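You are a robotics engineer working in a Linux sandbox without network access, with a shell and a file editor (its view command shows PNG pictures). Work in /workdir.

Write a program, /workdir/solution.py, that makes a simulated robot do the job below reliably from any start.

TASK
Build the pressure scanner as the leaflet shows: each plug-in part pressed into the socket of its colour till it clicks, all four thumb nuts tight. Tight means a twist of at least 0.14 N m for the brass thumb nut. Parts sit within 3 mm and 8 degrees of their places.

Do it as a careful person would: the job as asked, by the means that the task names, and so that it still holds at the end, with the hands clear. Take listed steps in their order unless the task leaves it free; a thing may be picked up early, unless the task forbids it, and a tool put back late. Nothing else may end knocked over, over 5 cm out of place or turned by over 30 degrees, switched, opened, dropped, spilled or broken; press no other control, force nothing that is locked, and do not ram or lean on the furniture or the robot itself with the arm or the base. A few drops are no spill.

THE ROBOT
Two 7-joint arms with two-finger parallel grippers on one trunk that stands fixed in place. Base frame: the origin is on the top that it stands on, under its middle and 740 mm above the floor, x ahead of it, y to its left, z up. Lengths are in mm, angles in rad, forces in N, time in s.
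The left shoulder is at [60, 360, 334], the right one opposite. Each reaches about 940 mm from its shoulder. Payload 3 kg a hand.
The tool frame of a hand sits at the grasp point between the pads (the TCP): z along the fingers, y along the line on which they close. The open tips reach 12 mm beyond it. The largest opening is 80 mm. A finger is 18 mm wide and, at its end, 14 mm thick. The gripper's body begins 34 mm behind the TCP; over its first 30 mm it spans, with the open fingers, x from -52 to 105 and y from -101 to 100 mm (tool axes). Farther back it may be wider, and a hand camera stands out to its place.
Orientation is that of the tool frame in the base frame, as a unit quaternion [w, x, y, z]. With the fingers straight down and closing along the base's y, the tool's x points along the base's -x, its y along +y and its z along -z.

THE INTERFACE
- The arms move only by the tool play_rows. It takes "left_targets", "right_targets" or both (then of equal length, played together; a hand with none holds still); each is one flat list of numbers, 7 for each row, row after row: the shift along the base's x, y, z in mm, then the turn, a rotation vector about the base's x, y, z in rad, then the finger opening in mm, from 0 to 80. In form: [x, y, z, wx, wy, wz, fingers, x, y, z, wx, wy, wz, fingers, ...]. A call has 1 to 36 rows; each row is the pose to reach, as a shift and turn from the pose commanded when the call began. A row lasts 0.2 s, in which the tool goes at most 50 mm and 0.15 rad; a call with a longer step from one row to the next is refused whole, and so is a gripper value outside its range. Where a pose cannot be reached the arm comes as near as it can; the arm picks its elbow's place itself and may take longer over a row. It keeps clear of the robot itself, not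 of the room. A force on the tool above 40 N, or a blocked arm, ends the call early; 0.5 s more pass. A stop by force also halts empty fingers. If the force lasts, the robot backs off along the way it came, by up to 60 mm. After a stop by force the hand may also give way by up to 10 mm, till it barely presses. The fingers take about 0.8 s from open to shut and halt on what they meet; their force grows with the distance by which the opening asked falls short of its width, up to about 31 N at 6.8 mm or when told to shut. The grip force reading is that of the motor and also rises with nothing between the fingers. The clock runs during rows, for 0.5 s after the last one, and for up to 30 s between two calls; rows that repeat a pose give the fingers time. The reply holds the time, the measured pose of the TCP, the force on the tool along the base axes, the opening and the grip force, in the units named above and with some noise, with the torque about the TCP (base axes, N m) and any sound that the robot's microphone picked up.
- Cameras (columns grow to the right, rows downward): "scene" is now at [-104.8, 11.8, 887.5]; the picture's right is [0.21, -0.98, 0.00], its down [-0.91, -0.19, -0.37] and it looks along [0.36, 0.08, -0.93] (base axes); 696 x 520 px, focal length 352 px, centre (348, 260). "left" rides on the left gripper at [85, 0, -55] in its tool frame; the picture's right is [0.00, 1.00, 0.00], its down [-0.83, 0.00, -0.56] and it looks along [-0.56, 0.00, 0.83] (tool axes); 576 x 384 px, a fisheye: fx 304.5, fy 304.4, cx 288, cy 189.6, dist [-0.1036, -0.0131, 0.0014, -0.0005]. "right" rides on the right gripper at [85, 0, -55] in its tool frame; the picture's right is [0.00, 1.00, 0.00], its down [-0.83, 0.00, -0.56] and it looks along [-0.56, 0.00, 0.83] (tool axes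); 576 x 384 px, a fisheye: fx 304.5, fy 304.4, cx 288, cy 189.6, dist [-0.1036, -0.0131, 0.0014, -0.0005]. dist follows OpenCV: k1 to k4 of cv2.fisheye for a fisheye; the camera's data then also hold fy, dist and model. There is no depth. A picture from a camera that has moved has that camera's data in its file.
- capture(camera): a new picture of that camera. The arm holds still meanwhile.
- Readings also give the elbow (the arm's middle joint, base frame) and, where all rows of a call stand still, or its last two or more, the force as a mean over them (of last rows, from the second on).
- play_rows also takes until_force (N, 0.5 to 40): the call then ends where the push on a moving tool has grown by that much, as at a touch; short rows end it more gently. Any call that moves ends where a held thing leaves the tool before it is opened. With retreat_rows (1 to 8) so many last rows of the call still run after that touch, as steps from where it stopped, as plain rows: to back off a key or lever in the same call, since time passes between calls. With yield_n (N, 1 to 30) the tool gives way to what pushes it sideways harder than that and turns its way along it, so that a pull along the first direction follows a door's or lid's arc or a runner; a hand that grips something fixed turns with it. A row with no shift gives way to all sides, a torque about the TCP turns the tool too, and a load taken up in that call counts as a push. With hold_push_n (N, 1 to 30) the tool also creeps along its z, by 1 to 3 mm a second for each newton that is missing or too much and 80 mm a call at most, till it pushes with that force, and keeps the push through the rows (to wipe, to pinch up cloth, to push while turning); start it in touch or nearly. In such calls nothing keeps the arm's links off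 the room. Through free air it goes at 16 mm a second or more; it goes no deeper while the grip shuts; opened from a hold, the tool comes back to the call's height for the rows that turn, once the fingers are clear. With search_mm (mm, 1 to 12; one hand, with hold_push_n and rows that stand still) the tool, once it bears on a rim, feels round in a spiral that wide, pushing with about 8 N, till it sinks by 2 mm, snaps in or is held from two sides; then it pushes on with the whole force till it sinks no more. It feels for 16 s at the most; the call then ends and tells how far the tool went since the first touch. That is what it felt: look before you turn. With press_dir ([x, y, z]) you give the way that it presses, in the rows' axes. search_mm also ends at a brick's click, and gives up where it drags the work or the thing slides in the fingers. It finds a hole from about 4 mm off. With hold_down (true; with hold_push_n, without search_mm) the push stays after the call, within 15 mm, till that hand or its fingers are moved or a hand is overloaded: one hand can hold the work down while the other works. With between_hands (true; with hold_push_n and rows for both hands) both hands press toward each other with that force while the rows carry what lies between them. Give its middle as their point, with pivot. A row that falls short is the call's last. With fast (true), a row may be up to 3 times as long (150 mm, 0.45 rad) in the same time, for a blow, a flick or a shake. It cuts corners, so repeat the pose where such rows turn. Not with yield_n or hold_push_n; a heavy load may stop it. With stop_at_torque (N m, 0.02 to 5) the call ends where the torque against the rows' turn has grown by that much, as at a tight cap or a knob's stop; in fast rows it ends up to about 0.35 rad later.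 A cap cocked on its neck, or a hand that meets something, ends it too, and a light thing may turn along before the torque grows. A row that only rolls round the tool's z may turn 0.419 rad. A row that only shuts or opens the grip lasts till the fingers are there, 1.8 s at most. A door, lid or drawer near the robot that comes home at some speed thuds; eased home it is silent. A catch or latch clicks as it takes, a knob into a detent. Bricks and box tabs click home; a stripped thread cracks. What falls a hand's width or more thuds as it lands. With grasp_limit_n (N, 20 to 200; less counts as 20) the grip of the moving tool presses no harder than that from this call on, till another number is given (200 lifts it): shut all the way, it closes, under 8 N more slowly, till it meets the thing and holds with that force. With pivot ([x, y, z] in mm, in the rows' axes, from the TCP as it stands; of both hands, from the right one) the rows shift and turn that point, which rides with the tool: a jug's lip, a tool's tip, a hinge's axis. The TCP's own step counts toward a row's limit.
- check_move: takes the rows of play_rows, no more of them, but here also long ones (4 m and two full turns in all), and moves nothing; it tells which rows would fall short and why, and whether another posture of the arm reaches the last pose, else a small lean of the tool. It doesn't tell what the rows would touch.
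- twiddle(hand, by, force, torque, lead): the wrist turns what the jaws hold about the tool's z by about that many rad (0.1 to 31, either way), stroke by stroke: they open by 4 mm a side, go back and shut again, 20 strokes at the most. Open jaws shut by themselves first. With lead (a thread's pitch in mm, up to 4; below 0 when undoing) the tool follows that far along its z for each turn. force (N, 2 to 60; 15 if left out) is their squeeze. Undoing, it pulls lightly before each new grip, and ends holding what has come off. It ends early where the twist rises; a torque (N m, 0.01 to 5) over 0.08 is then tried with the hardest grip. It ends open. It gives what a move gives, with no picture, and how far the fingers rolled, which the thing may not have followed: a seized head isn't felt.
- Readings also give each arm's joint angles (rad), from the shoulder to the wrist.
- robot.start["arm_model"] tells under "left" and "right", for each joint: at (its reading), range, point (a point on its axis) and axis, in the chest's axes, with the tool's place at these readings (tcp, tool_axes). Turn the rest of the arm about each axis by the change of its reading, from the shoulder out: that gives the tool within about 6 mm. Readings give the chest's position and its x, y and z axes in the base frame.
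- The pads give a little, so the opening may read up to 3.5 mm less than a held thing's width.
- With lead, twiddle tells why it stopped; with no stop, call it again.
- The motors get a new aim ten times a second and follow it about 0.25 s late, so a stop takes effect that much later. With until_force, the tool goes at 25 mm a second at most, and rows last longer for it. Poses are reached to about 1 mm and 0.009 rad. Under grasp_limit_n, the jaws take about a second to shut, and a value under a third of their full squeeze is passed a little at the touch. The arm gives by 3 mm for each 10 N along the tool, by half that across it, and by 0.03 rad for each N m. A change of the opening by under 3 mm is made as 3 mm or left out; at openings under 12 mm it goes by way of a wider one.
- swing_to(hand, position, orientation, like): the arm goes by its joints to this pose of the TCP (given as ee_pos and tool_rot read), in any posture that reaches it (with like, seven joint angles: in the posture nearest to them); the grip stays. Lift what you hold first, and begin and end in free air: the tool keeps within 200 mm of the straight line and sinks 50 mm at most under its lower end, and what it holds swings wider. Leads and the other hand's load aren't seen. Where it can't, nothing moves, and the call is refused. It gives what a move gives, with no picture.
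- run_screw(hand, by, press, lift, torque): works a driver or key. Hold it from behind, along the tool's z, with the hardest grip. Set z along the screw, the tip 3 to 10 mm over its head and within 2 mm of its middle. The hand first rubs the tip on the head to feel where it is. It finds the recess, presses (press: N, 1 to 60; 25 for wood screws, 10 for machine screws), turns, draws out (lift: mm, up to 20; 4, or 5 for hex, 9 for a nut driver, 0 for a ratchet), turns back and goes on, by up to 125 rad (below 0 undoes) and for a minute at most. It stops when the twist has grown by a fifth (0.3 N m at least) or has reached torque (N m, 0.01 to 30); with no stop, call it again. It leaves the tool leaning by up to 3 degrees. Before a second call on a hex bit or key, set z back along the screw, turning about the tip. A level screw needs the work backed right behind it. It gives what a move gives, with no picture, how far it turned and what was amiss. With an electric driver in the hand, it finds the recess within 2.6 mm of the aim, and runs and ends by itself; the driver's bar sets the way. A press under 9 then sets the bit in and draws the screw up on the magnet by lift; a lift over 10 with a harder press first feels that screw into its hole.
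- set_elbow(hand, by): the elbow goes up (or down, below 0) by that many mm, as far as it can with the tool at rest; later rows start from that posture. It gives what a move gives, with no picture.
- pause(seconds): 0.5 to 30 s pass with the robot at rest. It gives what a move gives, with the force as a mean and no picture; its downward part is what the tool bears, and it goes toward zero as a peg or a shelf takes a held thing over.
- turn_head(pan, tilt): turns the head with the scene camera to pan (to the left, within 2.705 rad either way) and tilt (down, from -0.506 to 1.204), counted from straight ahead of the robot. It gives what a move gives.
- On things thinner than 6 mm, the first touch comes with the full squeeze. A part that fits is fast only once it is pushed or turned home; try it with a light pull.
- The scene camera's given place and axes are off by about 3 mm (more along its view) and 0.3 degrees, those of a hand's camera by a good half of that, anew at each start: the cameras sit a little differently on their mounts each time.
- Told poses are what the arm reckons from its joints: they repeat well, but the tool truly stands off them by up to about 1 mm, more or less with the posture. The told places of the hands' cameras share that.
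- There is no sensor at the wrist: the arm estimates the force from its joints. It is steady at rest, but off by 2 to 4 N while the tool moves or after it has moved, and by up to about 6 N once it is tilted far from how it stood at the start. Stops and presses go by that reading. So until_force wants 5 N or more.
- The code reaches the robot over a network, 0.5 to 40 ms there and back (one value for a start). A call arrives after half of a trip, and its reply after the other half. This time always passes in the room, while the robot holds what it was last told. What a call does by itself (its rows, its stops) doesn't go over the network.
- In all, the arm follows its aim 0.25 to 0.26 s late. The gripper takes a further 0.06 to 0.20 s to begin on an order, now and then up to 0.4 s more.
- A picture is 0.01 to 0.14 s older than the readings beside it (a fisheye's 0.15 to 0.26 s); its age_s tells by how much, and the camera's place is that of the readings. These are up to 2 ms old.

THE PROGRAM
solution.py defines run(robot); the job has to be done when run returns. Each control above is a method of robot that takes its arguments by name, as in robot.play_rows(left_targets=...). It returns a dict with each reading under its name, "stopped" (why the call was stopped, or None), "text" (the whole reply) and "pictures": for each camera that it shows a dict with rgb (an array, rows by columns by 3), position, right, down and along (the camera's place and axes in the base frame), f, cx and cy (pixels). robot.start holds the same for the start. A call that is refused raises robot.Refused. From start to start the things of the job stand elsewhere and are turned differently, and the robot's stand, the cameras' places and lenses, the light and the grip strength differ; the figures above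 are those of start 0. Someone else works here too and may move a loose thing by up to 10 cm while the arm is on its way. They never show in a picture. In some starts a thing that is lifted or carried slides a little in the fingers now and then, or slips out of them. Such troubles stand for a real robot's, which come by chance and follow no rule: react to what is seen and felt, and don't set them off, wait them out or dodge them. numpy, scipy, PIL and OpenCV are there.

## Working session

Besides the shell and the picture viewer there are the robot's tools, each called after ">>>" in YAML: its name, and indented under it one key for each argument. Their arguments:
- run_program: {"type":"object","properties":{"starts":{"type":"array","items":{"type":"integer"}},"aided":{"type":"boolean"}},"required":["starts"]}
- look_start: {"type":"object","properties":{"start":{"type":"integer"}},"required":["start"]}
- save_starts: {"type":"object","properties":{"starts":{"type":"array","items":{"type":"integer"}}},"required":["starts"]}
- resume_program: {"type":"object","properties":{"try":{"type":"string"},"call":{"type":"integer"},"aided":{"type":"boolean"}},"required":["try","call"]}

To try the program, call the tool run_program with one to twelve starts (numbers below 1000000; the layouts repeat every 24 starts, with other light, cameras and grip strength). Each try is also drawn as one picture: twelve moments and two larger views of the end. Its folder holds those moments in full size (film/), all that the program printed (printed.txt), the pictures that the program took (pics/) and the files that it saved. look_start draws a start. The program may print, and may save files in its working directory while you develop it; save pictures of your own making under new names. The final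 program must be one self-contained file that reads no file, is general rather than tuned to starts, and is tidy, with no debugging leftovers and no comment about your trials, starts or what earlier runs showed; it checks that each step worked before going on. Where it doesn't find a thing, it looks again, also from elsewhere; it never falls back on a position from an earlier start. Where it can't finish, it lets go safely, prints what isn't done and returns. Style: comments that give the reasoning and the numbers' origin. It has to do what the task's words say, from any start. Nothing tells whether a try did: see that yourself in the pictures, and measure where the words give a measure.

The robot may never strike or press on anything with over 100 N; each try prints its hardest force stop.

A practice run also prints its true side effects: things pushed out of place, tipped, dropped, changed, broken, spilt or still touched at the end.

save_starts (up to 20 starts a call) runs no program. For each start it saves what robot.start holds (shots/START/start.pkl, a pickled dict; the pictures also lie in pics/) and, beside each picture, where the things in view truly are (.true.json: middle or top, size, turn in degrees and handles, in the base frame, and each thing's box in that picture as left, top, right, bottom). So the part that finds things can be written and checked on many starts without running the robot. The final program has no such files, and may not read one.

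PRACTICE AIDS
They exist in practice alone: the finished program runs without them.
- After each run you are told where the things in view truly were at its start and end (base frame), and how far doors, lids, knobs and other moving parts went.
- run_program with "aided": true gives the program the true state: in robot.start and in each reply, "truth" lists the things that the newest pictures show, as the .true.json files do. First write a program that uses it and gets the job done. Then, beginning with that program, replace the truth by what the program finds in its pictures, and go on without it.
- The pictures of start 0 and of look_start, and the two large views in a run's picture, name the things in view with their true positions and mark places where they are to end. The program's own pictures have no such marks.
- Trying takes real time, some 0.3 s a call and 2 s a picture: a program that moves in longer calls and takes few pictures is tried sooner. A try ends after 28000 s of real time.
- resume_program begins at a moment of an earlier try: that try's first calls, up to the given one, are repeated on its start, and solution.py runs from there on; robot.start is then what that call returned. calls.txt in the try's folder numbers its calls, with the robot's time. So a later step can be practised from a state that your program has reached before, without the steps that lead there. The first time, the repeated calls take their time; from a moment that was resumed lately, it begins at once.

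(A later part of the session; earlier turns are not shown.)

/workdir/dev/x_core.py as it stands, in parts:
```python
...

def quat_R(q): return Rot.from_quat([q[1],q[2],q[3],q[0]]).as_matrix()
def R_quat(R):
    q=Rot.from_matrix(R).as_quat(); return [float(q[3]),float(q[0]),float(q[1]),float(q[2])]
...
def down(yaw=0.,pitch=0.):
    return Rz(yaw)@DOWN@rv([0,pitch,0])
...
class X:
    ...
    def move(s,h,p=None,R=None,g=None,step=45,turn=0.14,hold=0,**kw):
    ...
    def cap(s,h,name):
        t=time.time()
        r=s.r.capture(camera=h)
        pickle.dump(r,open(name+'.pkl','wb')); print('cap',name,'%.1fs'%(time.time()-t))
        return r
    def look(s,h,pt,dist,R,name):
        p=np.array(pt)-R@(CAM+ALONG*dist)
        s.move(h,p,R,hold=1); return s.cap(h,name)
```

>>> run_program:
  starts: [2]
  aided: true

```text
start 2: the program ran to its end; ended at 46 s after 41 calls; force stops 0; side effects: none; picture: runs/004_start2/film.png
truly, at the start (base frame, mm): scanner base middle [280.0, -84.0, 28.0], turned -90.0 degrees; sensor board middle [141.0, 153.0, 15.0], turned 27.0 degrees; logger board middle [375.0, 170.0, 20.0], turned -91.0 degrees; steel spacer middle [103.0, 24.0, 10.0], turned 107.0 degrees; steel spacer middle [293.0, -402.0, 10.0], turned -28.0 degrees; steel spacer middle [178.0, -51.0, 10.0], turned -179.0 degrees; steel spacer middle [100.0, -144.0, 10.0], turned 180.0 degrees; red pressure sensor middle [309.0, -368.0, 9.0], turned -45.0 degrees; yellow pressure sensor middle [373.0, -448.0, 12.0], turned -171.0 degrees; blue pressure sensor middle [374.0, 49.0, 12.0], turned -100.0 degrees; white pressure sensor middle [367.0, -155.0, 12.0], turned -138.0 degrees; controller module middle [424.0, -261.0, 8.0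], turned -73.0 degrees; terminal block middle [320.0, -219.0, 8.0], turned 165.0 degrees; brass thumb nut middle [313.0, 139.0, 6.0], turned -77.0 degrees; brass thumb nut middle [155.0, -167.0, 6.0], turned -76.0 degrees; brass thumb nut middle [153.0, -265.0, 6.0], turned 60.0 degrees
truly, at the end (base frame, mm): scanner base middle [280.0, -84.0, 28.0], turned -90.0 degrees; sensor board middle [141.0, 153.0, 15.0], turned 27.0 degrees; logger board middle [375.0, 170.0, 20.0], turned -91.0 degrees; steel spacer middle [103.0, 24.0, 10.0], turned 107.0 degrees; steel spacer middle [293.0, -402.0, 10.0], turned -28.0 degrees; steel spacer middle [178.0, -51.0, 10.0], turned -179.0 degrees; steel spacer middle [100.0, -144.0, 10.0], turned 180.0 degrees; red pressure sensor middle [309.0, -368.0, 9.0], turned -45.0 degrees; yellow pressure sensor middle [373.0, -448.0, 12.0], turned -171.0 degrees; blue pressure sensor middle [374.0, 49.0, 12.0], turned -100.0 degrees; white pressure sensor middle [367.0, -155.0, 12.0], turned -138.0 degrees; controller module middle [424.0, -261.0, 8.0], turned -73.0 degrees; terminal block middle [320.0, -219.0, 8.0], turned 165.0 degrees; brass thumb nut middle [313.0, 139.0, 6.0], turned -77.0 degrees; brass thumb nut middle [155.0, -167.0, 6.0], turned -76.0 degrees; brass thumb nut middle [153.0, -265.0, 6.0], turned 60.0 degrees
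7, 2.381, 1.061, 1.606, -0.124] None
cap base_top 1.7s
move 1.2s t 20.1 right [257.5, -84.4, 122.3] cmd [258.3 -84.  122.2] F [-1.0, -0.3, 1.2] T [0.06, -0.06, -0.07] gap 79.9 0.1 q [-0.332, -1.122, 1.562, 2.793, 1.401, 1.155, 0.047] None
cap base_0 1.3s
move 1.0s t 21.7 right [332.0, -219.6, 60.7] cmd [ 332.  -219.    60.6] F [-0.5, -0.7, 0.4] T [0.18, 0.05, -0.13] gap 79.9 0.1 q [-0.855, -1.011, 1.796, 2.845, 1.606, 0.974, -0.506] None
cap term0 1.1s
move 2.1s t 24.9 right [319.8, -207.0, 60.4] cmd [ 320.  -207.    60.6] F [0.2, -0.4, 0.7] T [0.12, 0.03, -0.06] gap 79.9 0.1 q [-0.785, -1.014, 1.794, 2.855, 1.607, 0.979, -2.018] None
cap term1 1.5s
move 0.9s t 26.4 right [308.4, -356.6, 61.5] cmd [ 309.  -356.    61.6] F [-0.3, 0.4, 1.4] T [0.11, 0.29, -0.09] gap 79.9 0.0 q [-1.126, -0.92, 1.765, 3.009, 1.66, 0.904, -2.527] None
cap red1 1.0s
move 2.2s t 29.6 right [320.9, -368.1, 61.0] cmd [ 321.  -368.    61.6] F [-0.5, -0.5, -0.1] T [0.19, 0.06, -0.09] gap 79.9 0.0 q [-1.234, -0.878, 1.77, 2.972, 1.625, 0.859, -1.012] None
cap red0 1.2s
move 1.7s t 32.8 right [309.0, -380.1, 61.7] cmd [ 309.  -380.    61.6] F [-1.0, -0.3, 1.9] T [0.02, -0.04, -0.14] gap 79.9 0.1 q [-1.244, -0.833, 1.759, 3.004, 1.63, 0.813, 0.515] None
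cap red2 1.6s
move 1.1s t 34.1 right [372.7, -460.4, 64.3] cmd [ 373.  -460.    64.6] F [-0.6, 0.6, 1.0] T [-0.12, -0.03, -0.12] gap 79.9 0.1 q [-1.724, -0.932, 1.801, 2.786, 1.524, 0.897, 0.297] None
cap yel2 1.1s
move 2.4s t 37.3 right [384.6, -448.1, 64.0] cmd [ 385.  -448.    64.6] F [-0.4, -0.1, 1.5] T [0.14, 0.0, -0.09] gap 79.9 0.0 q [-1.719, -0.888, 1.813, 2.763, 1.491, 0.859, -1.222] None
cap yel0 1.3s
taken dict_keys(['stopped', 'text', 'taken', 'truth', 'pictures'])
move 1.4s t 39.0 right [435.5, -260.6, 60.6] cmd [ 436.  -261.    60.6] F [-0.1, -0.7, 1.2] T [0.24, 0.07, -0.19] gap 79.9 0.0 q [-1.37, -0.881, 1.887, 2.611, 1.412, 0.836, -0.665] None
cap ctl0 1.6s
move 1.6s t 40.8 right [349.7, -400.2, 249.5] cmd [ 350. -400.  250.] F [-0.4, 0.1, -0.1] T [0.13, 0.07, -0.09] gap 79.9 0.0 q [-1.002, -1.094, 0.916, 2.894, 0.841, 1.253, -0.799] None
move 2.2s t 43.3 left [413.9, 169.4, 86.4] cmd [414.4 170.   86.8] F [0.0, -0.6, 1.2] T [0.08, -0.18, -0.13] gap 79.9 0.1 q [0.463, 0.332, -0.054, 2.321, 0.278, 1.063, 0.195] None
cap log_top 1.5s
move 2.0s t 45.8 left [155.0, 116.2, 97.1] cmd [155.3 116.3  96.8] F [0.3, -0.3, 0.0] T [0.06, -0.05, -0.2] gap 79.9 0.0 q [0.852, 0.03, 0.346, 2.749, -0.016, 0.96, 0.01] None
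cap sen_top 1.7s
```

```bash
cd /workdir; ls runs runs/*
```

```text
runs:
003_start2
004_start2

runs/003_start2:
pics

runs/004_start2:
base_0.pkl
base_top.pkl
calls.txt
ctl0.pkl
film
film.png
leaf0.pkl
leaf1.pkl
leaf2.pkl
leaf3.pkl
leaf4.pkl
leaf5.pkl
log_top.pkl
pics
printed.txt
red0.pkl
red1.pkl
red2.pkl
sen_top.pkl
solution.py
term0.pkl
term1.pkl
yel0.pkl
yel2.pkl
```

```bash
cd /workdir; head -c 2500 runs/004_start2/printed.txt; head -5 runs/004_start2/calls.txt; cat > dev/mont.py <<'E'
import sys,pickle,cv2,numpy as np
def load(f):
    if f.endswith('.pkl'):
        d=pickle.load(open(f,'rb'))
        p=list(d['pictures'].values())[0] if 'pictures' in d else d
        return p['rgb'][:,:,::-1].copy()
    return cv2.imread(f)
def mont(ims,cols,out='/tmp/a.png'):
    h=max(i.shape[0] for i in ims); w=max(i.shape[1] for i in ims)
    ims=[cv2.copyMakeBorder(i,0,h-i.shape[0],0,w-i.shape[1],cv2.BORDER_CONSTANT) for i in ims]
    while len(ims)%cols: ims.append(np.zeros_like(ims[0]))
    cv2.imwrite(out,np.vstack([np.hstack(ims[i:i+cols]) for i in range(0,len(ims),cols)]))
if __name__=='__main__':
    cols=int(sys.argv[1]); sc=float(sys.argv[2])
    mont([cv2.resize(load(f)[::-1,::-1],None,fx=sc,fy=sc,interpolation=cv2.INTER_CUBIC if sc>1 else cv2.INTER_AREA) for f in sys.argv[3:]],cols)
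E
python3 dev/mont.py 2 1.5 runs/004_start2/leaf{2,0,3,5}.pkl
```

```text
/workdir/runs/004_start2 ['.link', 'solution.py', 'printed.txt', 'pics'] ['Refused', 'start']
move 0.9s t 0.9 left [557.2, -44.2, 400.5] cmd [557. -44. 400.] F [-0.8, 0.3, 0.4] T [-0.04, -0.07, -0.1] gap 79.9 0.0 q [0.569, 0.26, 0.133, 1.552, -0.035, 1.333, 0.703] None
time: 0.9
left_ee_pos: [557.2, -44.2, 400.5]
left_tool_rot: [-0.001, 0.001, 1.0, 0.001]
left_force: [-0.8, 0.3, 0.4]
left_wrist_torque: [-0.04, -0.07, -0.1]
left_finger_gap: 79.9
left_finger_force: 0.0
left_joint angles: [0.569, 0.26, 0.133, 1.552, -0.035, 1.333, 0.703]
left_elbow: [189.1, 265.0, 618.0]
right_ee_pos: [448.6, -501.4, 286.9]
right_tool_rot: [0.0, -0.001, 1.0, 0.0]
right_force: [-0.2, -0.2, 0.1]
right_wrist_torque: [0.0, -0.01, 0.0]
right_finger_gap: 79.9
right_finger_force: 0.0
right_joint angles: [-0.37, -0.349, 0.021, 2.566, 0.009, 0.925, -0.358]
right_elbow: [32.1, -346.9, 658.9]
left joints allow a turn about the tool's z of: [4.363, -1.396]
chest position: [0.1, -0.1, 333.9]
chest axes: [[1.0, 0.0, 0.0], [0.0, 1.0, 0.0], [0.0, 0.0, 1.0]]
dict_keys(['stopped', 'text', 'time', 'left_ee_pos', 'left_tool_rot', 'left_force', 'left_wrist_torque', 'left_finger_gap', 'left_finger_force', 'left_joint angles', 'left_elbow', 'right_ee_pos', 'right_tool_rot', 'right_force', 'right_wrist_torque', 'right_finger_gap', 'right_finger_force', 'right_joint angles', 'right_elbow', "left joints allow a turn about the tool's z of", 'chest position', 'chest axes', 'truth', 'pictures']) dict_keys([])
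move 1.9s t 3.5 left [399.1, 350.0, 349.8] cmd [400. 350. 350.] F [-0.2, -0.4, 0.9] T [0.18, -0.04, -0.07] gap 79.9 0.0 q [0.267, -0.695, -0.213, 2.651, -0.143, 1.178, 0.154] None
move 1.3s t 5.4 right [349.5, -250.7, 330.0] cmd [ 350. -250.  330.] F [0.0, -0.3, 0.1] T [0.17, 0.08, -0.05] gap 79.9 0.0 q [-0.044, -0.833, 0.37, 2.758, 0.286, 1.194, 0.106] None
move 2.0s t 7.1 right [540.3, -199.8, 281.9] cmd [ 540.8 -200.   281.9] F [-1.6, -0.6, 0.2] T [0.14, -0.02, -0.14] gap 79.9 0.1 q [-0.267, -0.206, 0.609, 2.496, 0.037, 0.534, 0.319] None
cap leaf0 1.6s
move 1.0s t 8.5 right [540.5, -80.2, 282.2] cmd [540.8 -80.  281.9] F [-0.1, -1.7, 0.1] T [0.33, -0.05, -0.07] gap 79.9 0.2 q [-0.248, -0.026, 0.796, 2.307, -0.237, 0.609, 0.728] None
cap leaf1 1.4s
move 1.1s t 9.8 right [540.4, 40.0, 281.6] cmd [540.8  40.  281.9] F [0.6, -1.2, 0.0] T [0.26, 0.13, -0.07] gap 79.9 0.0 q [-0.079, 0.276, 0.852, 2.014, -0.581, 0.798, 1.112] None
cap leaf2 1.3s
move 1.1s t 11.3 right [480.1, 39.7, 172.0] cmd [480.3  41 0.9 s play_rows
2 3.5 s play_rows
3 5.4 s play_rows
4 7.1 s play_rows
5 7.1 s capture
```

View /tmp/a.png

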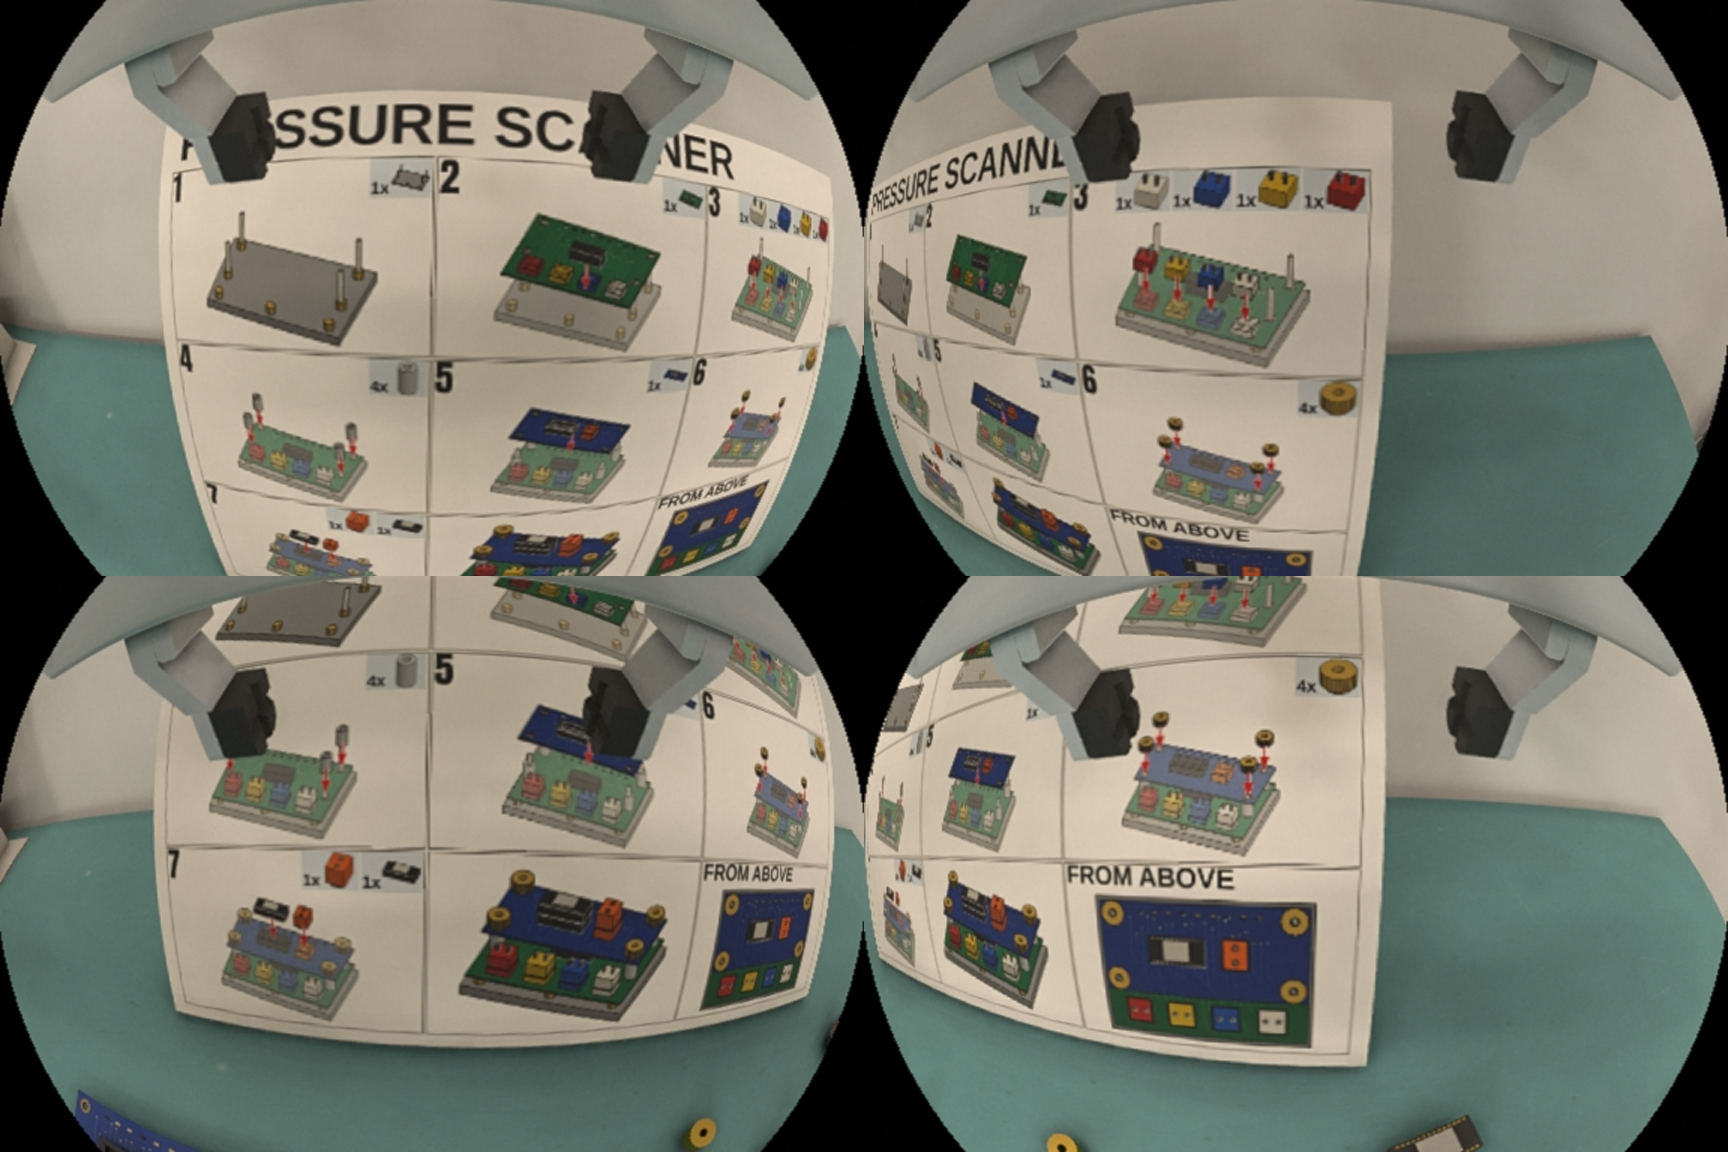

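```bash
cd /workdir; python3 dev/mont.py 2 1.5 runs/004_start2/{base_top,base_0,log_top,sen_top}.pkl; cp /tmp/a.png /tmp/b.png; python3 -c "
import sys; sys.path.insert(0,'dev')
from mont import *
ims=[]
for n in 'term0 term1 red0 red1 red2 yel0 yel2 ctl0'.split():
    im=load(f'runs/004_start2/{n}.pkl')[::-1,::-1]
    ims.append(cv2.resize(im[194-64:194+64,288-64:288+64],None,fx=3,fy=3,interpolation=cv2.INTER_CUBIC))
mont(ims,4)
"
```

```text
(no output)
```

View /tmp/b.png

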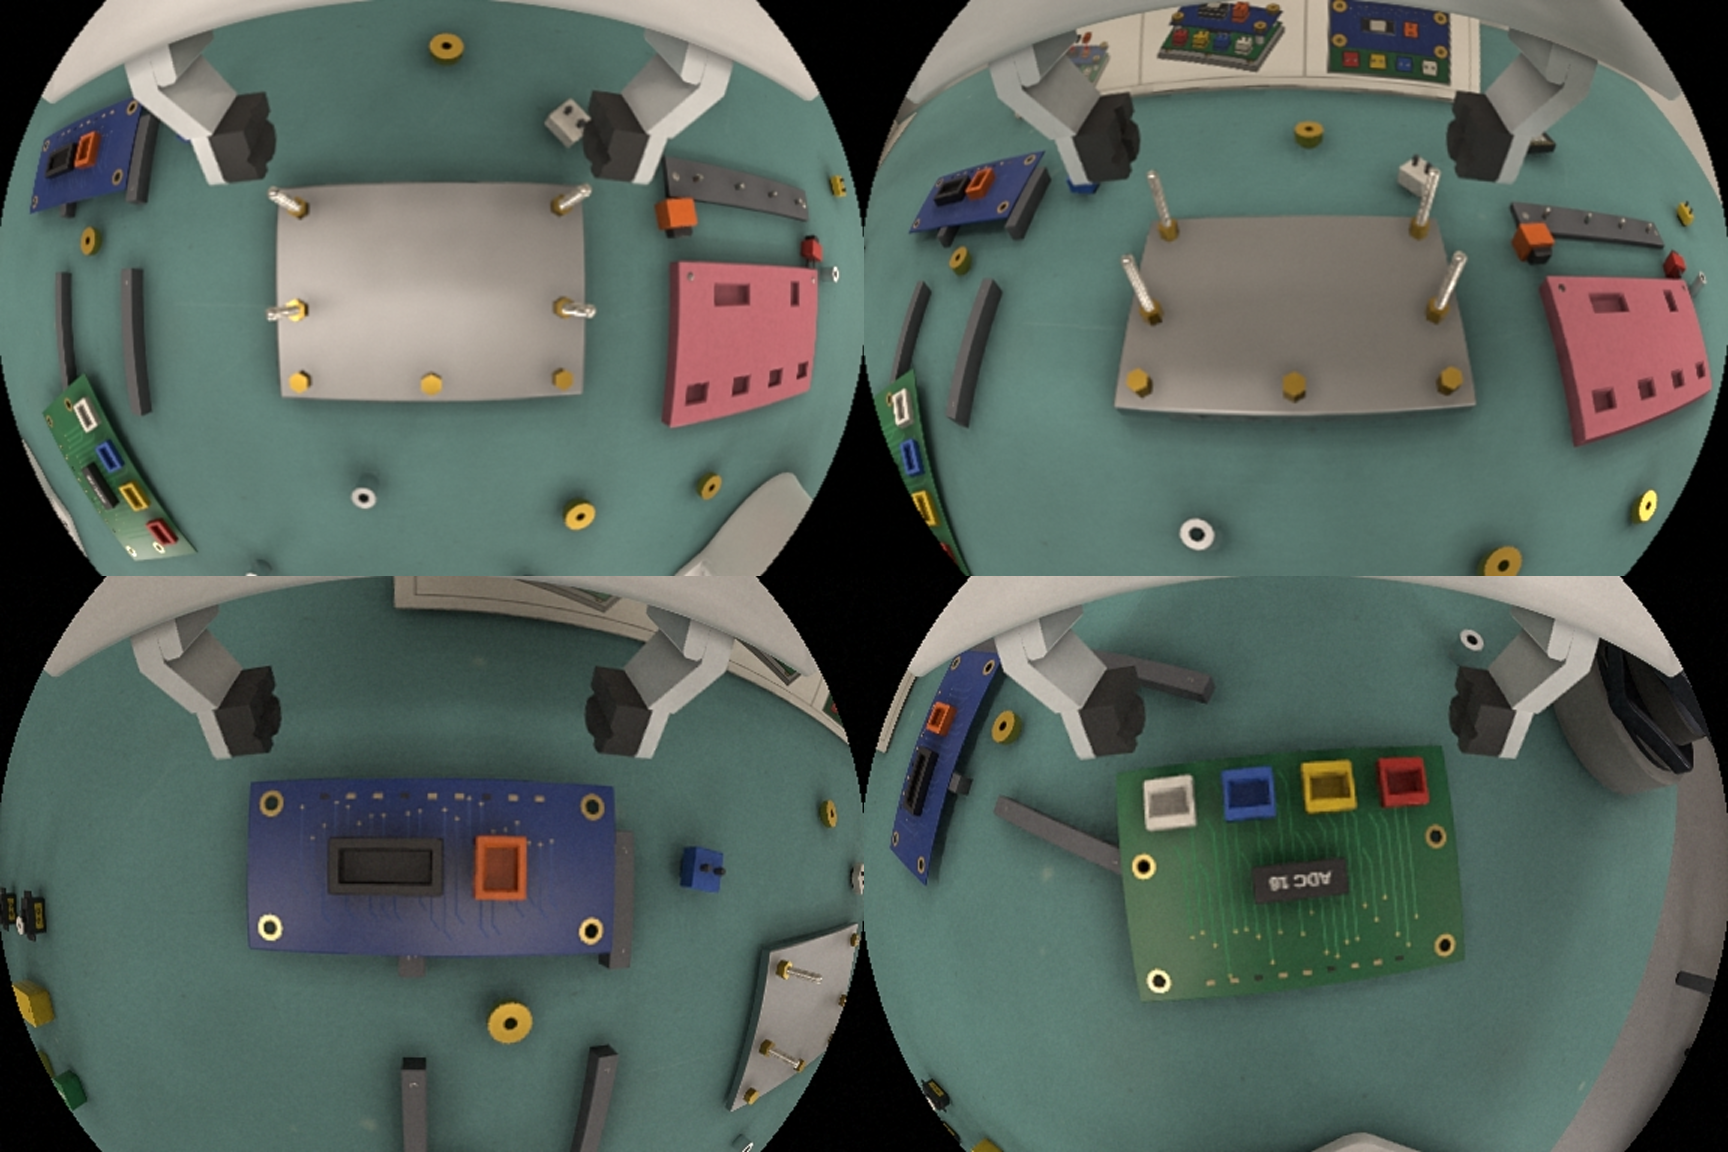

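View /tmp/a.png

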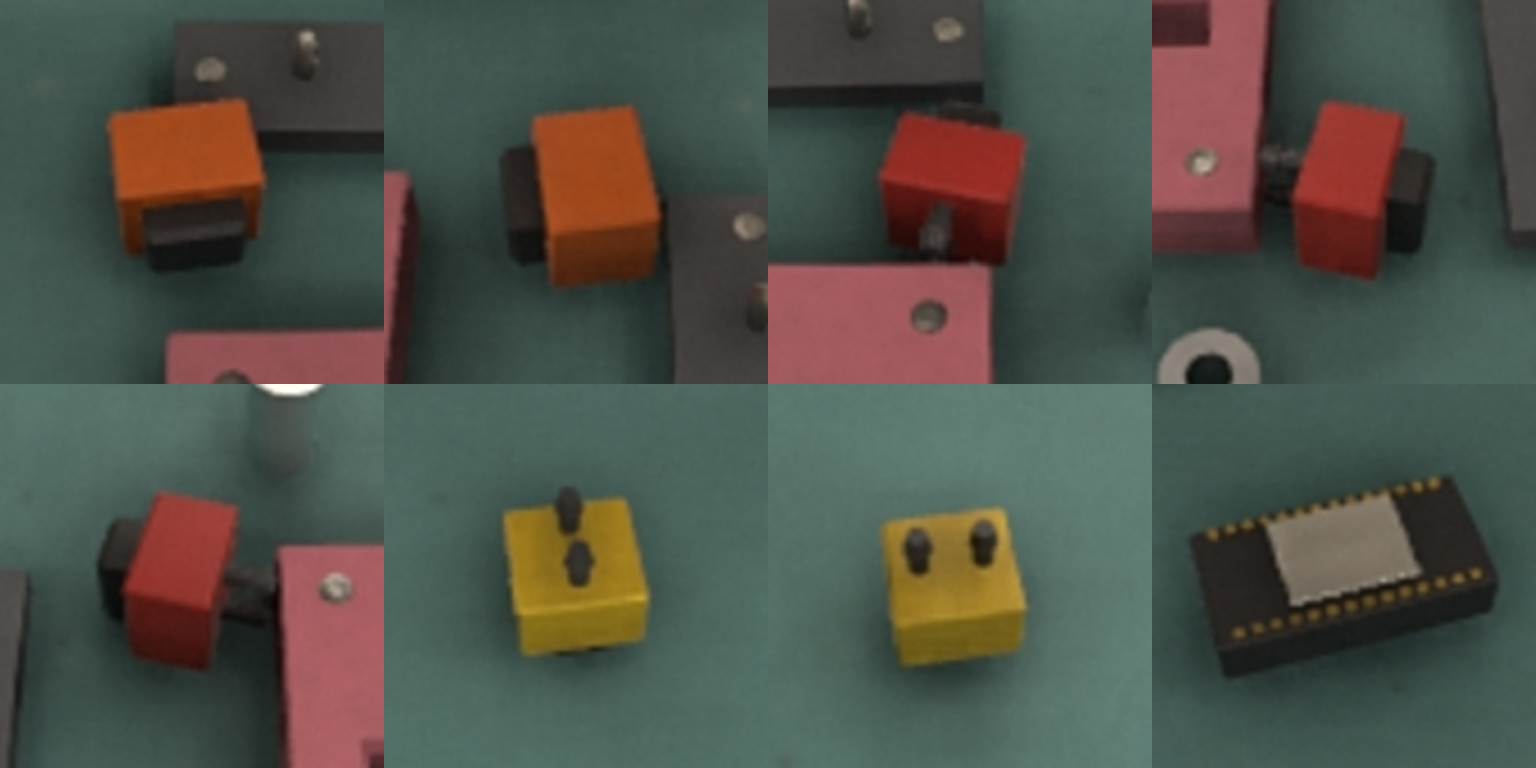

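>>> save_starts:
  starts: [24,26,50]

```text
shots/24: start.pkl, pics/000_scene.true.json, pics/000_right.true.json, pics/000_left.true.json
shots/26: start.pkl, pics/000_scene.true.json, pics/000_right.true.json, pics/000_left.true.json
shots/50: start.pkl, pics/000_scene.true.json, pics/000_right.true.json, pics/000_left.true.json
```

```bash
cd /workdir; cat > /tmp/r2.py <<'E'
import json,pickle,numpy as np
for s in (0,24,2,26,50):
    st=pickle.load(open(f'shots/{s}/start.pkl','rb'))
    th=json.load(open(f'shots/{s}/pics/000_scene.true.json'))['things']
    print(s,st['left_ee_pos'],st['pictures']['scene']['position'],[(t['centre'],t['yaw']) for t in th[:4]])
for s in range(24):
    th=json.load(open(f'shots/{s}/pics/000_scene.true.json'))['things']
    o=[]
    for t in th:
        c=np.array(t['centre'][:2]); r=min(np.linalg.norm(c-[60,360]),np.linalg.norm(c-[60,-360])); p=np.linalg.norm(c)
        if r<215 or p<135: o.append('%s %s r%d p%d y%d'%(t['name'].split()[0],c.astype(int).tolist(),r,p,t['yaw']))
    print(s,'; '.join(o))
E
python3 /tmp/r2.py
sed -i 's/^def quat_R/LOG=open("log.txt","w")\ndef print(*a,**k):\n    import builtins; builtins.print(*a,file=LOG,flush=True)\ndef quat_R/' dev/x_core.py
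cat > /tmp/e.py <<'E'
def run(robot):
    x=X(robot)
    x.move('left',[557,-44,400])
    x.move('left',[400,400,350])
    x.move('right',[330,-150,250])
    B=[280,-84,20]
    k=0
    for yaw,z in [(0,110),(-1.0,110),(-1.9,110),(-1.9,170),(0,170),(1.57,170),(3.0,170),(3.0,110),(2.2,110),(1.2,110)]:
        x.move('right',[280,-84,z],down(yaw),hold=1); x.cap('right','baseR%d'%k); k+=1
    for yaw,pt in [(0.6,0.596),(-0.6,0.596),(0,-0.35)]:
        x.look('right',B,220,down(yaw,pt),'baseR%d'%k); k+=1
    x.move('right',[300,-120,150],down(0))
    for n,p in (('white',[367,-155,12]),('ctl',[424,-261,8]),('spacer',[293,-402,10])):
        for k,yaw in enumerate((0,1.3,-1.3)):
            x.look('right',p,125,down(yaw),n+'R%d'%k)
    x.move('right',[400,-150,250],down(1.57,0),g=0,hold=4); x.cap('right','shut')
    x.move('right',g=40,hold=4); x.cap('right','half')
    x.move('right',[330,-80,300],down(1.57,-0.6),g=80)
    for k,yaw in enumerate((0,-0.8,-1.57,1.57)):
        x.move('left',[330,170,200],down(yaw),hold=1); x.cap('right','grip%d'%k); pickle.dump(x.last,open('gripstate%d.pkl'%k,'wb'))
    x.move('right',[350,-400,300],down(0))
    for k,(yaw,pt) in enumerate([(1.3,0),(0,0),(0,0.596),(-1.3,0)]):
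        x.look('left',[375,170,20],160,down(yaw,pt),'logL%d'%k)
    x.move('left',[250,100,150])
    for k,(yaw,pt) in enumerate([(-1.1,0),(-1.1,0.596),(-2.7,0),(-3.6,0)]):
        x.look('left',[141,153,20],180,down(yaw,pt),'senL%d'%k)
    x.move('left',[280,-84,170],down(-2.5))
    for k,(yaw,z) in enumerate([(-3.0,170),(-3.0,110),(-1.57,110),(0,110),(0,170),(1.3,170)]):
        x.move('left',[280,-84,z],down(yaw),hold=1); x.cap('left','baseL%d'%k)
    t=time.time()
    r=robot.check_move(left_targets=[-100,-50,0,0,0,0,80, -200,-146,0,0,0,0,80, -200,-146,-150,0,0,0,80]); print(time.time()-t,r)
    t=time.time()
    r=robot.check_move(right_targets=[-100,150,0,0,0,0,80, -272,170,-100,0,0,0,80, -272,170,-285,0,0,0,80]); print(time.time()-t,r)
    t=time.time()
    r=robot.swing_to(hand='left',position=[400,400,300],orientation=R_quat(down(0)),like=[0,-0.3,0,2.4,0,1,0]); print(time.time()-t,r['text'],x.last['time'])
E
cat dev/x_core.py /tmp/e.py > solution.py
```

```text
0 [558.1, 362.5, 300.5] [-104.8   11.8  887.5] [([299.0, -36.0, 28.0], -89.0), ([149.0, 67.0, 8.0], 84.0), ([313.0, 331.0, 14.0], -107.0), ([403.0, 130.0, 10.0], 47.0)]
24 [552.0, 341.4, 344.2] [  32.7  -58.4 1053.6] [([299.0, -36.0, 28.0], -88.0), ([149.0, 67.0, 8.0], 84.0), ([313.0, 331.0, 14.0], -107.0), ([403.0, 130.0, 10.0], 47.0)]
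2 [557.4, -44.3, 333.2] [ -15.   -41.6 1056.8] [([280.0, -84.0, 28.0], -90.0), ([141.0, 153.0, 15.0], 27.0), ([375.0, 170.0, 20.0], -91.0), ([103.0, 24.0, 10.0], 107.0)]
26 [534.4, -12.7, 291.2] [-169.3  356.1  823.1] [([280.0, -84.0, 28.0], -90.0), ([141.0, 153.0, 15.0], 27.0), ([375.0, 170.0, 20.0], -91.0), ([103.0, 24.0, 10.0], 107.0)]
50 [482.1, -55.6, 256.3] [-204.6  302.6  874.3] [([280.0, -84.0, 28.0], -90.0), ([141.0, 153.0, 15.0], 27.0), ([375.0, 170.0, 20.0], -91.0), ([103.0, 24.0, 10.0], 107.0)]
0 red [177, -180] r214 p252 y-73; yellow [54, -154] r206 p163 y172; blue [231, 230] r214 p325 y23
1 sensor [150, 168] r212 p225 y116; yellow [78, -230] r131 p242 y-24; terminal [34, -175] r186 p178 y89; brass [95, 1] r360 p95 y-155; brass [178, -223] r180 p285 y-172
2 steel [103, 24] r338 p105 y107; brass [153, -265] r132 p305 y60
3 steel [106, -165] r200 p196 y-78; yellow [161, -220] r172 p272 y176; brass [212, 244] r191 p323 y-84
4 sensor [200, 207] r207 p287 y125; steel [138, -173] r202 p221 y5; blue [38, -169] r192 p173 y-31
5 steel [85, -220] r142 p235 y25; steel [206, -384] r147 p435 y112; steel [37, -111] r250 p117 y5; brass [159, -233] r161 p282 y-94
6 steel [147, -242] r146 p283 y-159; yellow [63, -113] r247 p129 y31; white [100, 73] r289 p123 y-99; brass [175, 188] r206 p256 y84
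7 sensor [203, 215] r203 p295 y17; blue [112, -75] r289 p134 y-43; white [154, -210] r177 p260 y103; terminal [94, -34] r327 p99 y44
8 sensor [218, 219] r211 p309 y-165; blue [103, 4] r358 p103 y75; white [172, -195] r199 p260 y-38
9 steel [139, -224] r157 p263 y-22; yellow [116, -16] r348 p117 y-80; brass [96, -200] r164 p221 y84; brass [114, -162] r205 p198 y13
10 controller [28, -230] r133 p231 y-153; brass [179, -217] r186 p281 y148
11 logger [244, 280] r200 p371 y17
12 sensor [219, 323] r163 p390 y51; steel [261, -346] r201 p433 y90; steel [97, -175] r188 p200 y-166; blue [113, 16] r348 p114 y-132; brass [116, -58] r307 p129 y-66
13 sensor [116, 170] r198 p205 y-177; steel [85, -71] r290 p110 y180; red [104, 40] r323 p111 y-126; brass [194, 261] r166 p325 y168
14 steel [261, -374] r201 p456 y-140; red [113, -208] r160 p236 y161; blue [93, -76] r285 p120 y28; controller [215, -311] r162 p378 y110
15 sensor [94, 174] r189 p197 y-96; logger [241, 300] r190 p384 y173; red [-30, -204] r180 p206 y76; brass [44, 214] r146 p218 y138
16 steel [161, -230] r164 p280 y79; controller [-3, -194] r177 p194 y-44
17 sensor [211, 410] r159 p461 y-44; steel [136, -210] r168 p250 y157; terminal [42, 126] r234 p132 y162; brass [42, 77] r283 p87 y-102
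18 brass [155, 244] r149 p289 y-5; brass [201, 265] r170 p332 y-155
19 steel [172, -180] r212 p248 y8; white [66, -97] r263 p117 y133; brass [100, 150] r213 p180 y92
20 sensor [233, 371] r173 p438 y-80; steel [95, 53] r308 p108 y-30; controller [130, -239] r139 p272 y112; brass [156, 267] r133 p309 y132
21 
22 sensor [256, 316] r200 p406 y-42; logger [70, 205] r155 p216 y-119; steel [88, 78] r283 p117 y23; terminal [70, -216] r144 p227 y77; brass [69, 38] r322 p78 y96
23 sensor [67, 181] r179 p193 y148; yellow [109, -181] r185 p211 y67
```

>>> run_program:
  starts: [2]

```text
start 2: the program ran to its end; ended at 129 s after 95 calls; force stops 0; side effects: none; picture: runs/006_start2/film.png
truly, at the start (base frame, mm): scanner base middle [280.0, -84.0, 28.0], turned -90.0 degrees; sensor board middle [141.0, 153.0, 15.0], turned 27.0 degrees; logger board middle [375.0, 170.0, 20.0], turned -91.0 degrees; steel spacer middle [103.0, 24.0, 10.0], turned 107.0 degrees; steel spacer middle [293.0, -402.0, 10.0], turned -28.0 degrees; steel spacer middle [178.0, -51.0, 10.0], turned -179.0 degrees; steel spacer middle [100.0, -144.0, 10.0], turned 180.0 degrees; red pressure sensor middle [309.0, -368.0, 9.0], turned -45.0 degrees; yellow pressure sensor middle [373.0, -448.0, 12.0], turned -171.0 degrees; blue pressure sensor middle [374.0, 49.0, 12.0], turned -100.0 degrees; white pressure sensor middle [367.0, -155.0, 12.0], turned -138.0 degrees; controller module middle [424.0, -261.0, 8.0], turned -73.0 degrees; terminal block middle [320.0, -219.0, 8.0], turned 165.0 degrees; brass thumb nut middle [313.0, 139.0, 6.0], turned -77.0 degrees; brass thumb nut middle [155.0, -167.0, 6.0], turned -76.0 degrees; brass thumb nut middle [153.0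, -265.0, 6.0], turned 60.0 degrees
truly, at the end (base frame, mm): scanner base middle [280.0, -84.0, 28.0], turned -90.0 degrees; sensor board middle [141.0, 153.0, 15.0], turned 27.0 degrees; logger board middle [375.0, 170.0, 20.0], turned -91.0 degrees; steel spacer middle [103.0, 24.0, 10.0], turned 107.0 degrees; steel spacer middle [293.0, -402.0, 10.0], turned -28.0 degrees; steel spacer middle [178.0, -51.0, 10.0], turned -179.0 degrees; steel spacer middle [100.0, -144.0, 10.0], turned 180.0 degrees; red pressure sensor middle [309.0, -368.0, 9.0], turned -45.0 degrees; yellow pressure sensor middle [373.0, -448.0, 12.0], turned -171.0 degrees; blue pressure sensor middle [374.0, 49.0, 12.0], turned -100.0 degrees; white pressure sensor middle [367.0, -155.0, 12.0], turned -138.0 degrees; controller module middle [424.0, -261.0, 8.0], turned -73.0 degrees; terminal block middle [320.0, -219.0, 8.0], turned 165.0 degrees; brass thumb nut middle [313.0, 139.0, 6.0], turned -77.0 degrees; brass thumb nut middle [155.0, -167.0, 6.0], turned -76.0 degrees; brass thumb nut middle [153.0, -265.0, 6.0], turned 60.0 degrees
```

```bash
cd /workdir; d=$(ls -d runs/* | tail -1); echo $d; grep -v -e '^cap' -e 'None$' $d/log.txt | cut -c1-1500
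```

```text
runs/006_start2
time: 103.5
left_ee_pos: [189.7, 134.5, 130.9]
left_tool_rot: [-0.001, 0.564, 0.826, 0.0]
left_force: [-0.3, 0.3, 0.0]
left_wrist_torque: [0.02, 0.02, 0.01]
left_finger_gap: 79.9
left_finger_force: 0.0
left_joint angles: [0.07, -1.449, 1.518, 3.032, 1.503, 1.456, -1.019]
left_elbow: [-257.9, 300.0, 376.9]
left hand out of reach, approached as far as the arm can: row 3 (row 3: joint 4 at its end (1
time: 104.6
left_ee_pos: [173.5, 126.1, 118.1]
left_tool_rot: [-0.133, 0.534, 0.831, 0.081]
left_force: [-0.5, 0.1, -1.2]
left_wrist_torque: [-0.01, -0.03, -0.18]
left_finger_gap: 79.9
left_finger_force: 0.0
left_joint angles: [-0.119, -1.405, 1.564, 2.827, 1.267, 1.609, -0.929]
left_elbow: [-239.9, 240.9, 387.1]
left hand out of reach, approached as far as the arm can: row 3 (row 3: the arm would
time: 107.1
left_ee_pos: [162.3, 146.0, 115.4]
left_tool_rot: [-0.051, 0.884, 0.463, 0.031]
left_force: [-0.4, 0.3, 0.9]
left_wrist_torque: [-0.02, -0.04, -0.08]
left_finger_gap: 79.9
left_finger_force: 0.1
left_joint angles: [0.201, -1.724, 1.665, 3.032, 1.562, 1.742, -1.883]
left_elbow: [-261.0, 341.9, 278.1]
left hand out of reach, approached as far as the arm can: row 9 (row 9: joint 2, 4 at i
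time: 108.0
left_ee_pos: [162.3, 144.3, 115.6]
left_tool_rot: [-0.049, 0.912, 0.406, 0.028]
left_force: [-0.7, 0.4, 0.0]
left_wrist_torque: [-0.01, -0.1, -0.01]
left_finger_gap: 79.9
left_finger_force: 0.1
left_joint angles: [0.204, -1.712, 1.663, 3.032, 1.566, 1.726, -2.005]
left_elbow: [-262.1, 343.0, 282.0]
left hand out of reach, approached as far as the arm can: row 2 (row 2: joint 2, 4 at it
time: 109.0
left_ee_pos: [193.9, 83.6, 130.8]
left_tool_rot: [-0.039, 0.922, 0.384, 0.022]
left_force: [-0.8, 0.1, -0.6]
left_wrist_torque: [-0.02, -0.04, -0.08]
left_finger_gap: 79.9
left_finger_force: 0.0
left_joint angles: [-0.077, -1.531, 1.553, 2.834, 1.452, 1.55, -2.119]
left_elbow: [-248.1, 254.1, 347.9]
left hand out of reach, approached as far as the arm can: row 2 (row 2: the arm would m
0.5402600765228271 {'stopped': None, 'text': 'left hand would fall short: row 1, 2, 3 (row 1: the arm would meet the other arm; short by 88.0 mm and 0.0 rad; no clear posture reaches the last pose from here)', 'left hand would fall short': 'row 1, 2, 3 (row 1: the arm would meet the other arm; short by 88.0 mm and 0.0 rad; no clear posture reaches the last pose from here)', 'pictures': {}}
0.34706878662109375 {'stopped': None, 'text': "right hand would fall short: row 2, 3 (row 2: the arm would meet the robot's body; short by 200.0 mm and 0.0 rad; no clear posture reaches the last pose from here)", 'right hand would fall short': "row 2, 3 (row 2: the arm would meet the robot's body; short by 200.0 mm and 0.0 rad; no clear posture reaches the last pose from here)", 'pictures': {}}
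3.6711864471435547 time: 129.5
left_ee_pos: [400.5, 399.9, 300.0]
left_tool_rot: [0.0, -0.001, 1.0, -0.002]
left_force: [-0.2, -1.0, 0.9]
left_wrist_torque: [0.07, -0.04, 0.0]
left_finger_gap: 79.9
left_finger_force: 0.1
left_joint angles: [-0.328, -0.627, 0.206, 2.738, 0.145, 1.025, -0.234]
left_elbow: [-48.1, 305.9, 636.9]
right_ee_pos: [349.8, -399.8, 300.0]
right_tool_rot: [0.001, -0.002, 1.0, 0.002]
right_force: [-0.3, -0.2, 1.0]
right_wrist_torque: [0.24, 0.04, -0.04]
right_finger_gap: 79.9
right_finger_force: 0.0
right_joint angles: [2.087, 1.176, -2.32, 2.805, 0.757, 1.417, -0.81]
right_elbow: [-21.0, -95.1, 506.9]
chest position: [0.1, -0.1, 333.9]
chest axes: [[1.0, 0.0, 0.0], [0.0, 1.0, 0.0], [0.0, 0.0, 1.0]] 124.4
```

```bash
cd /workdir; python3 dev/mont.py 3 1 runs/006_start2/{grip0,grip1,grip2,grip3,shut,half,senL2,senL3,baseR7}.pkl
```

```text
(no output)
```

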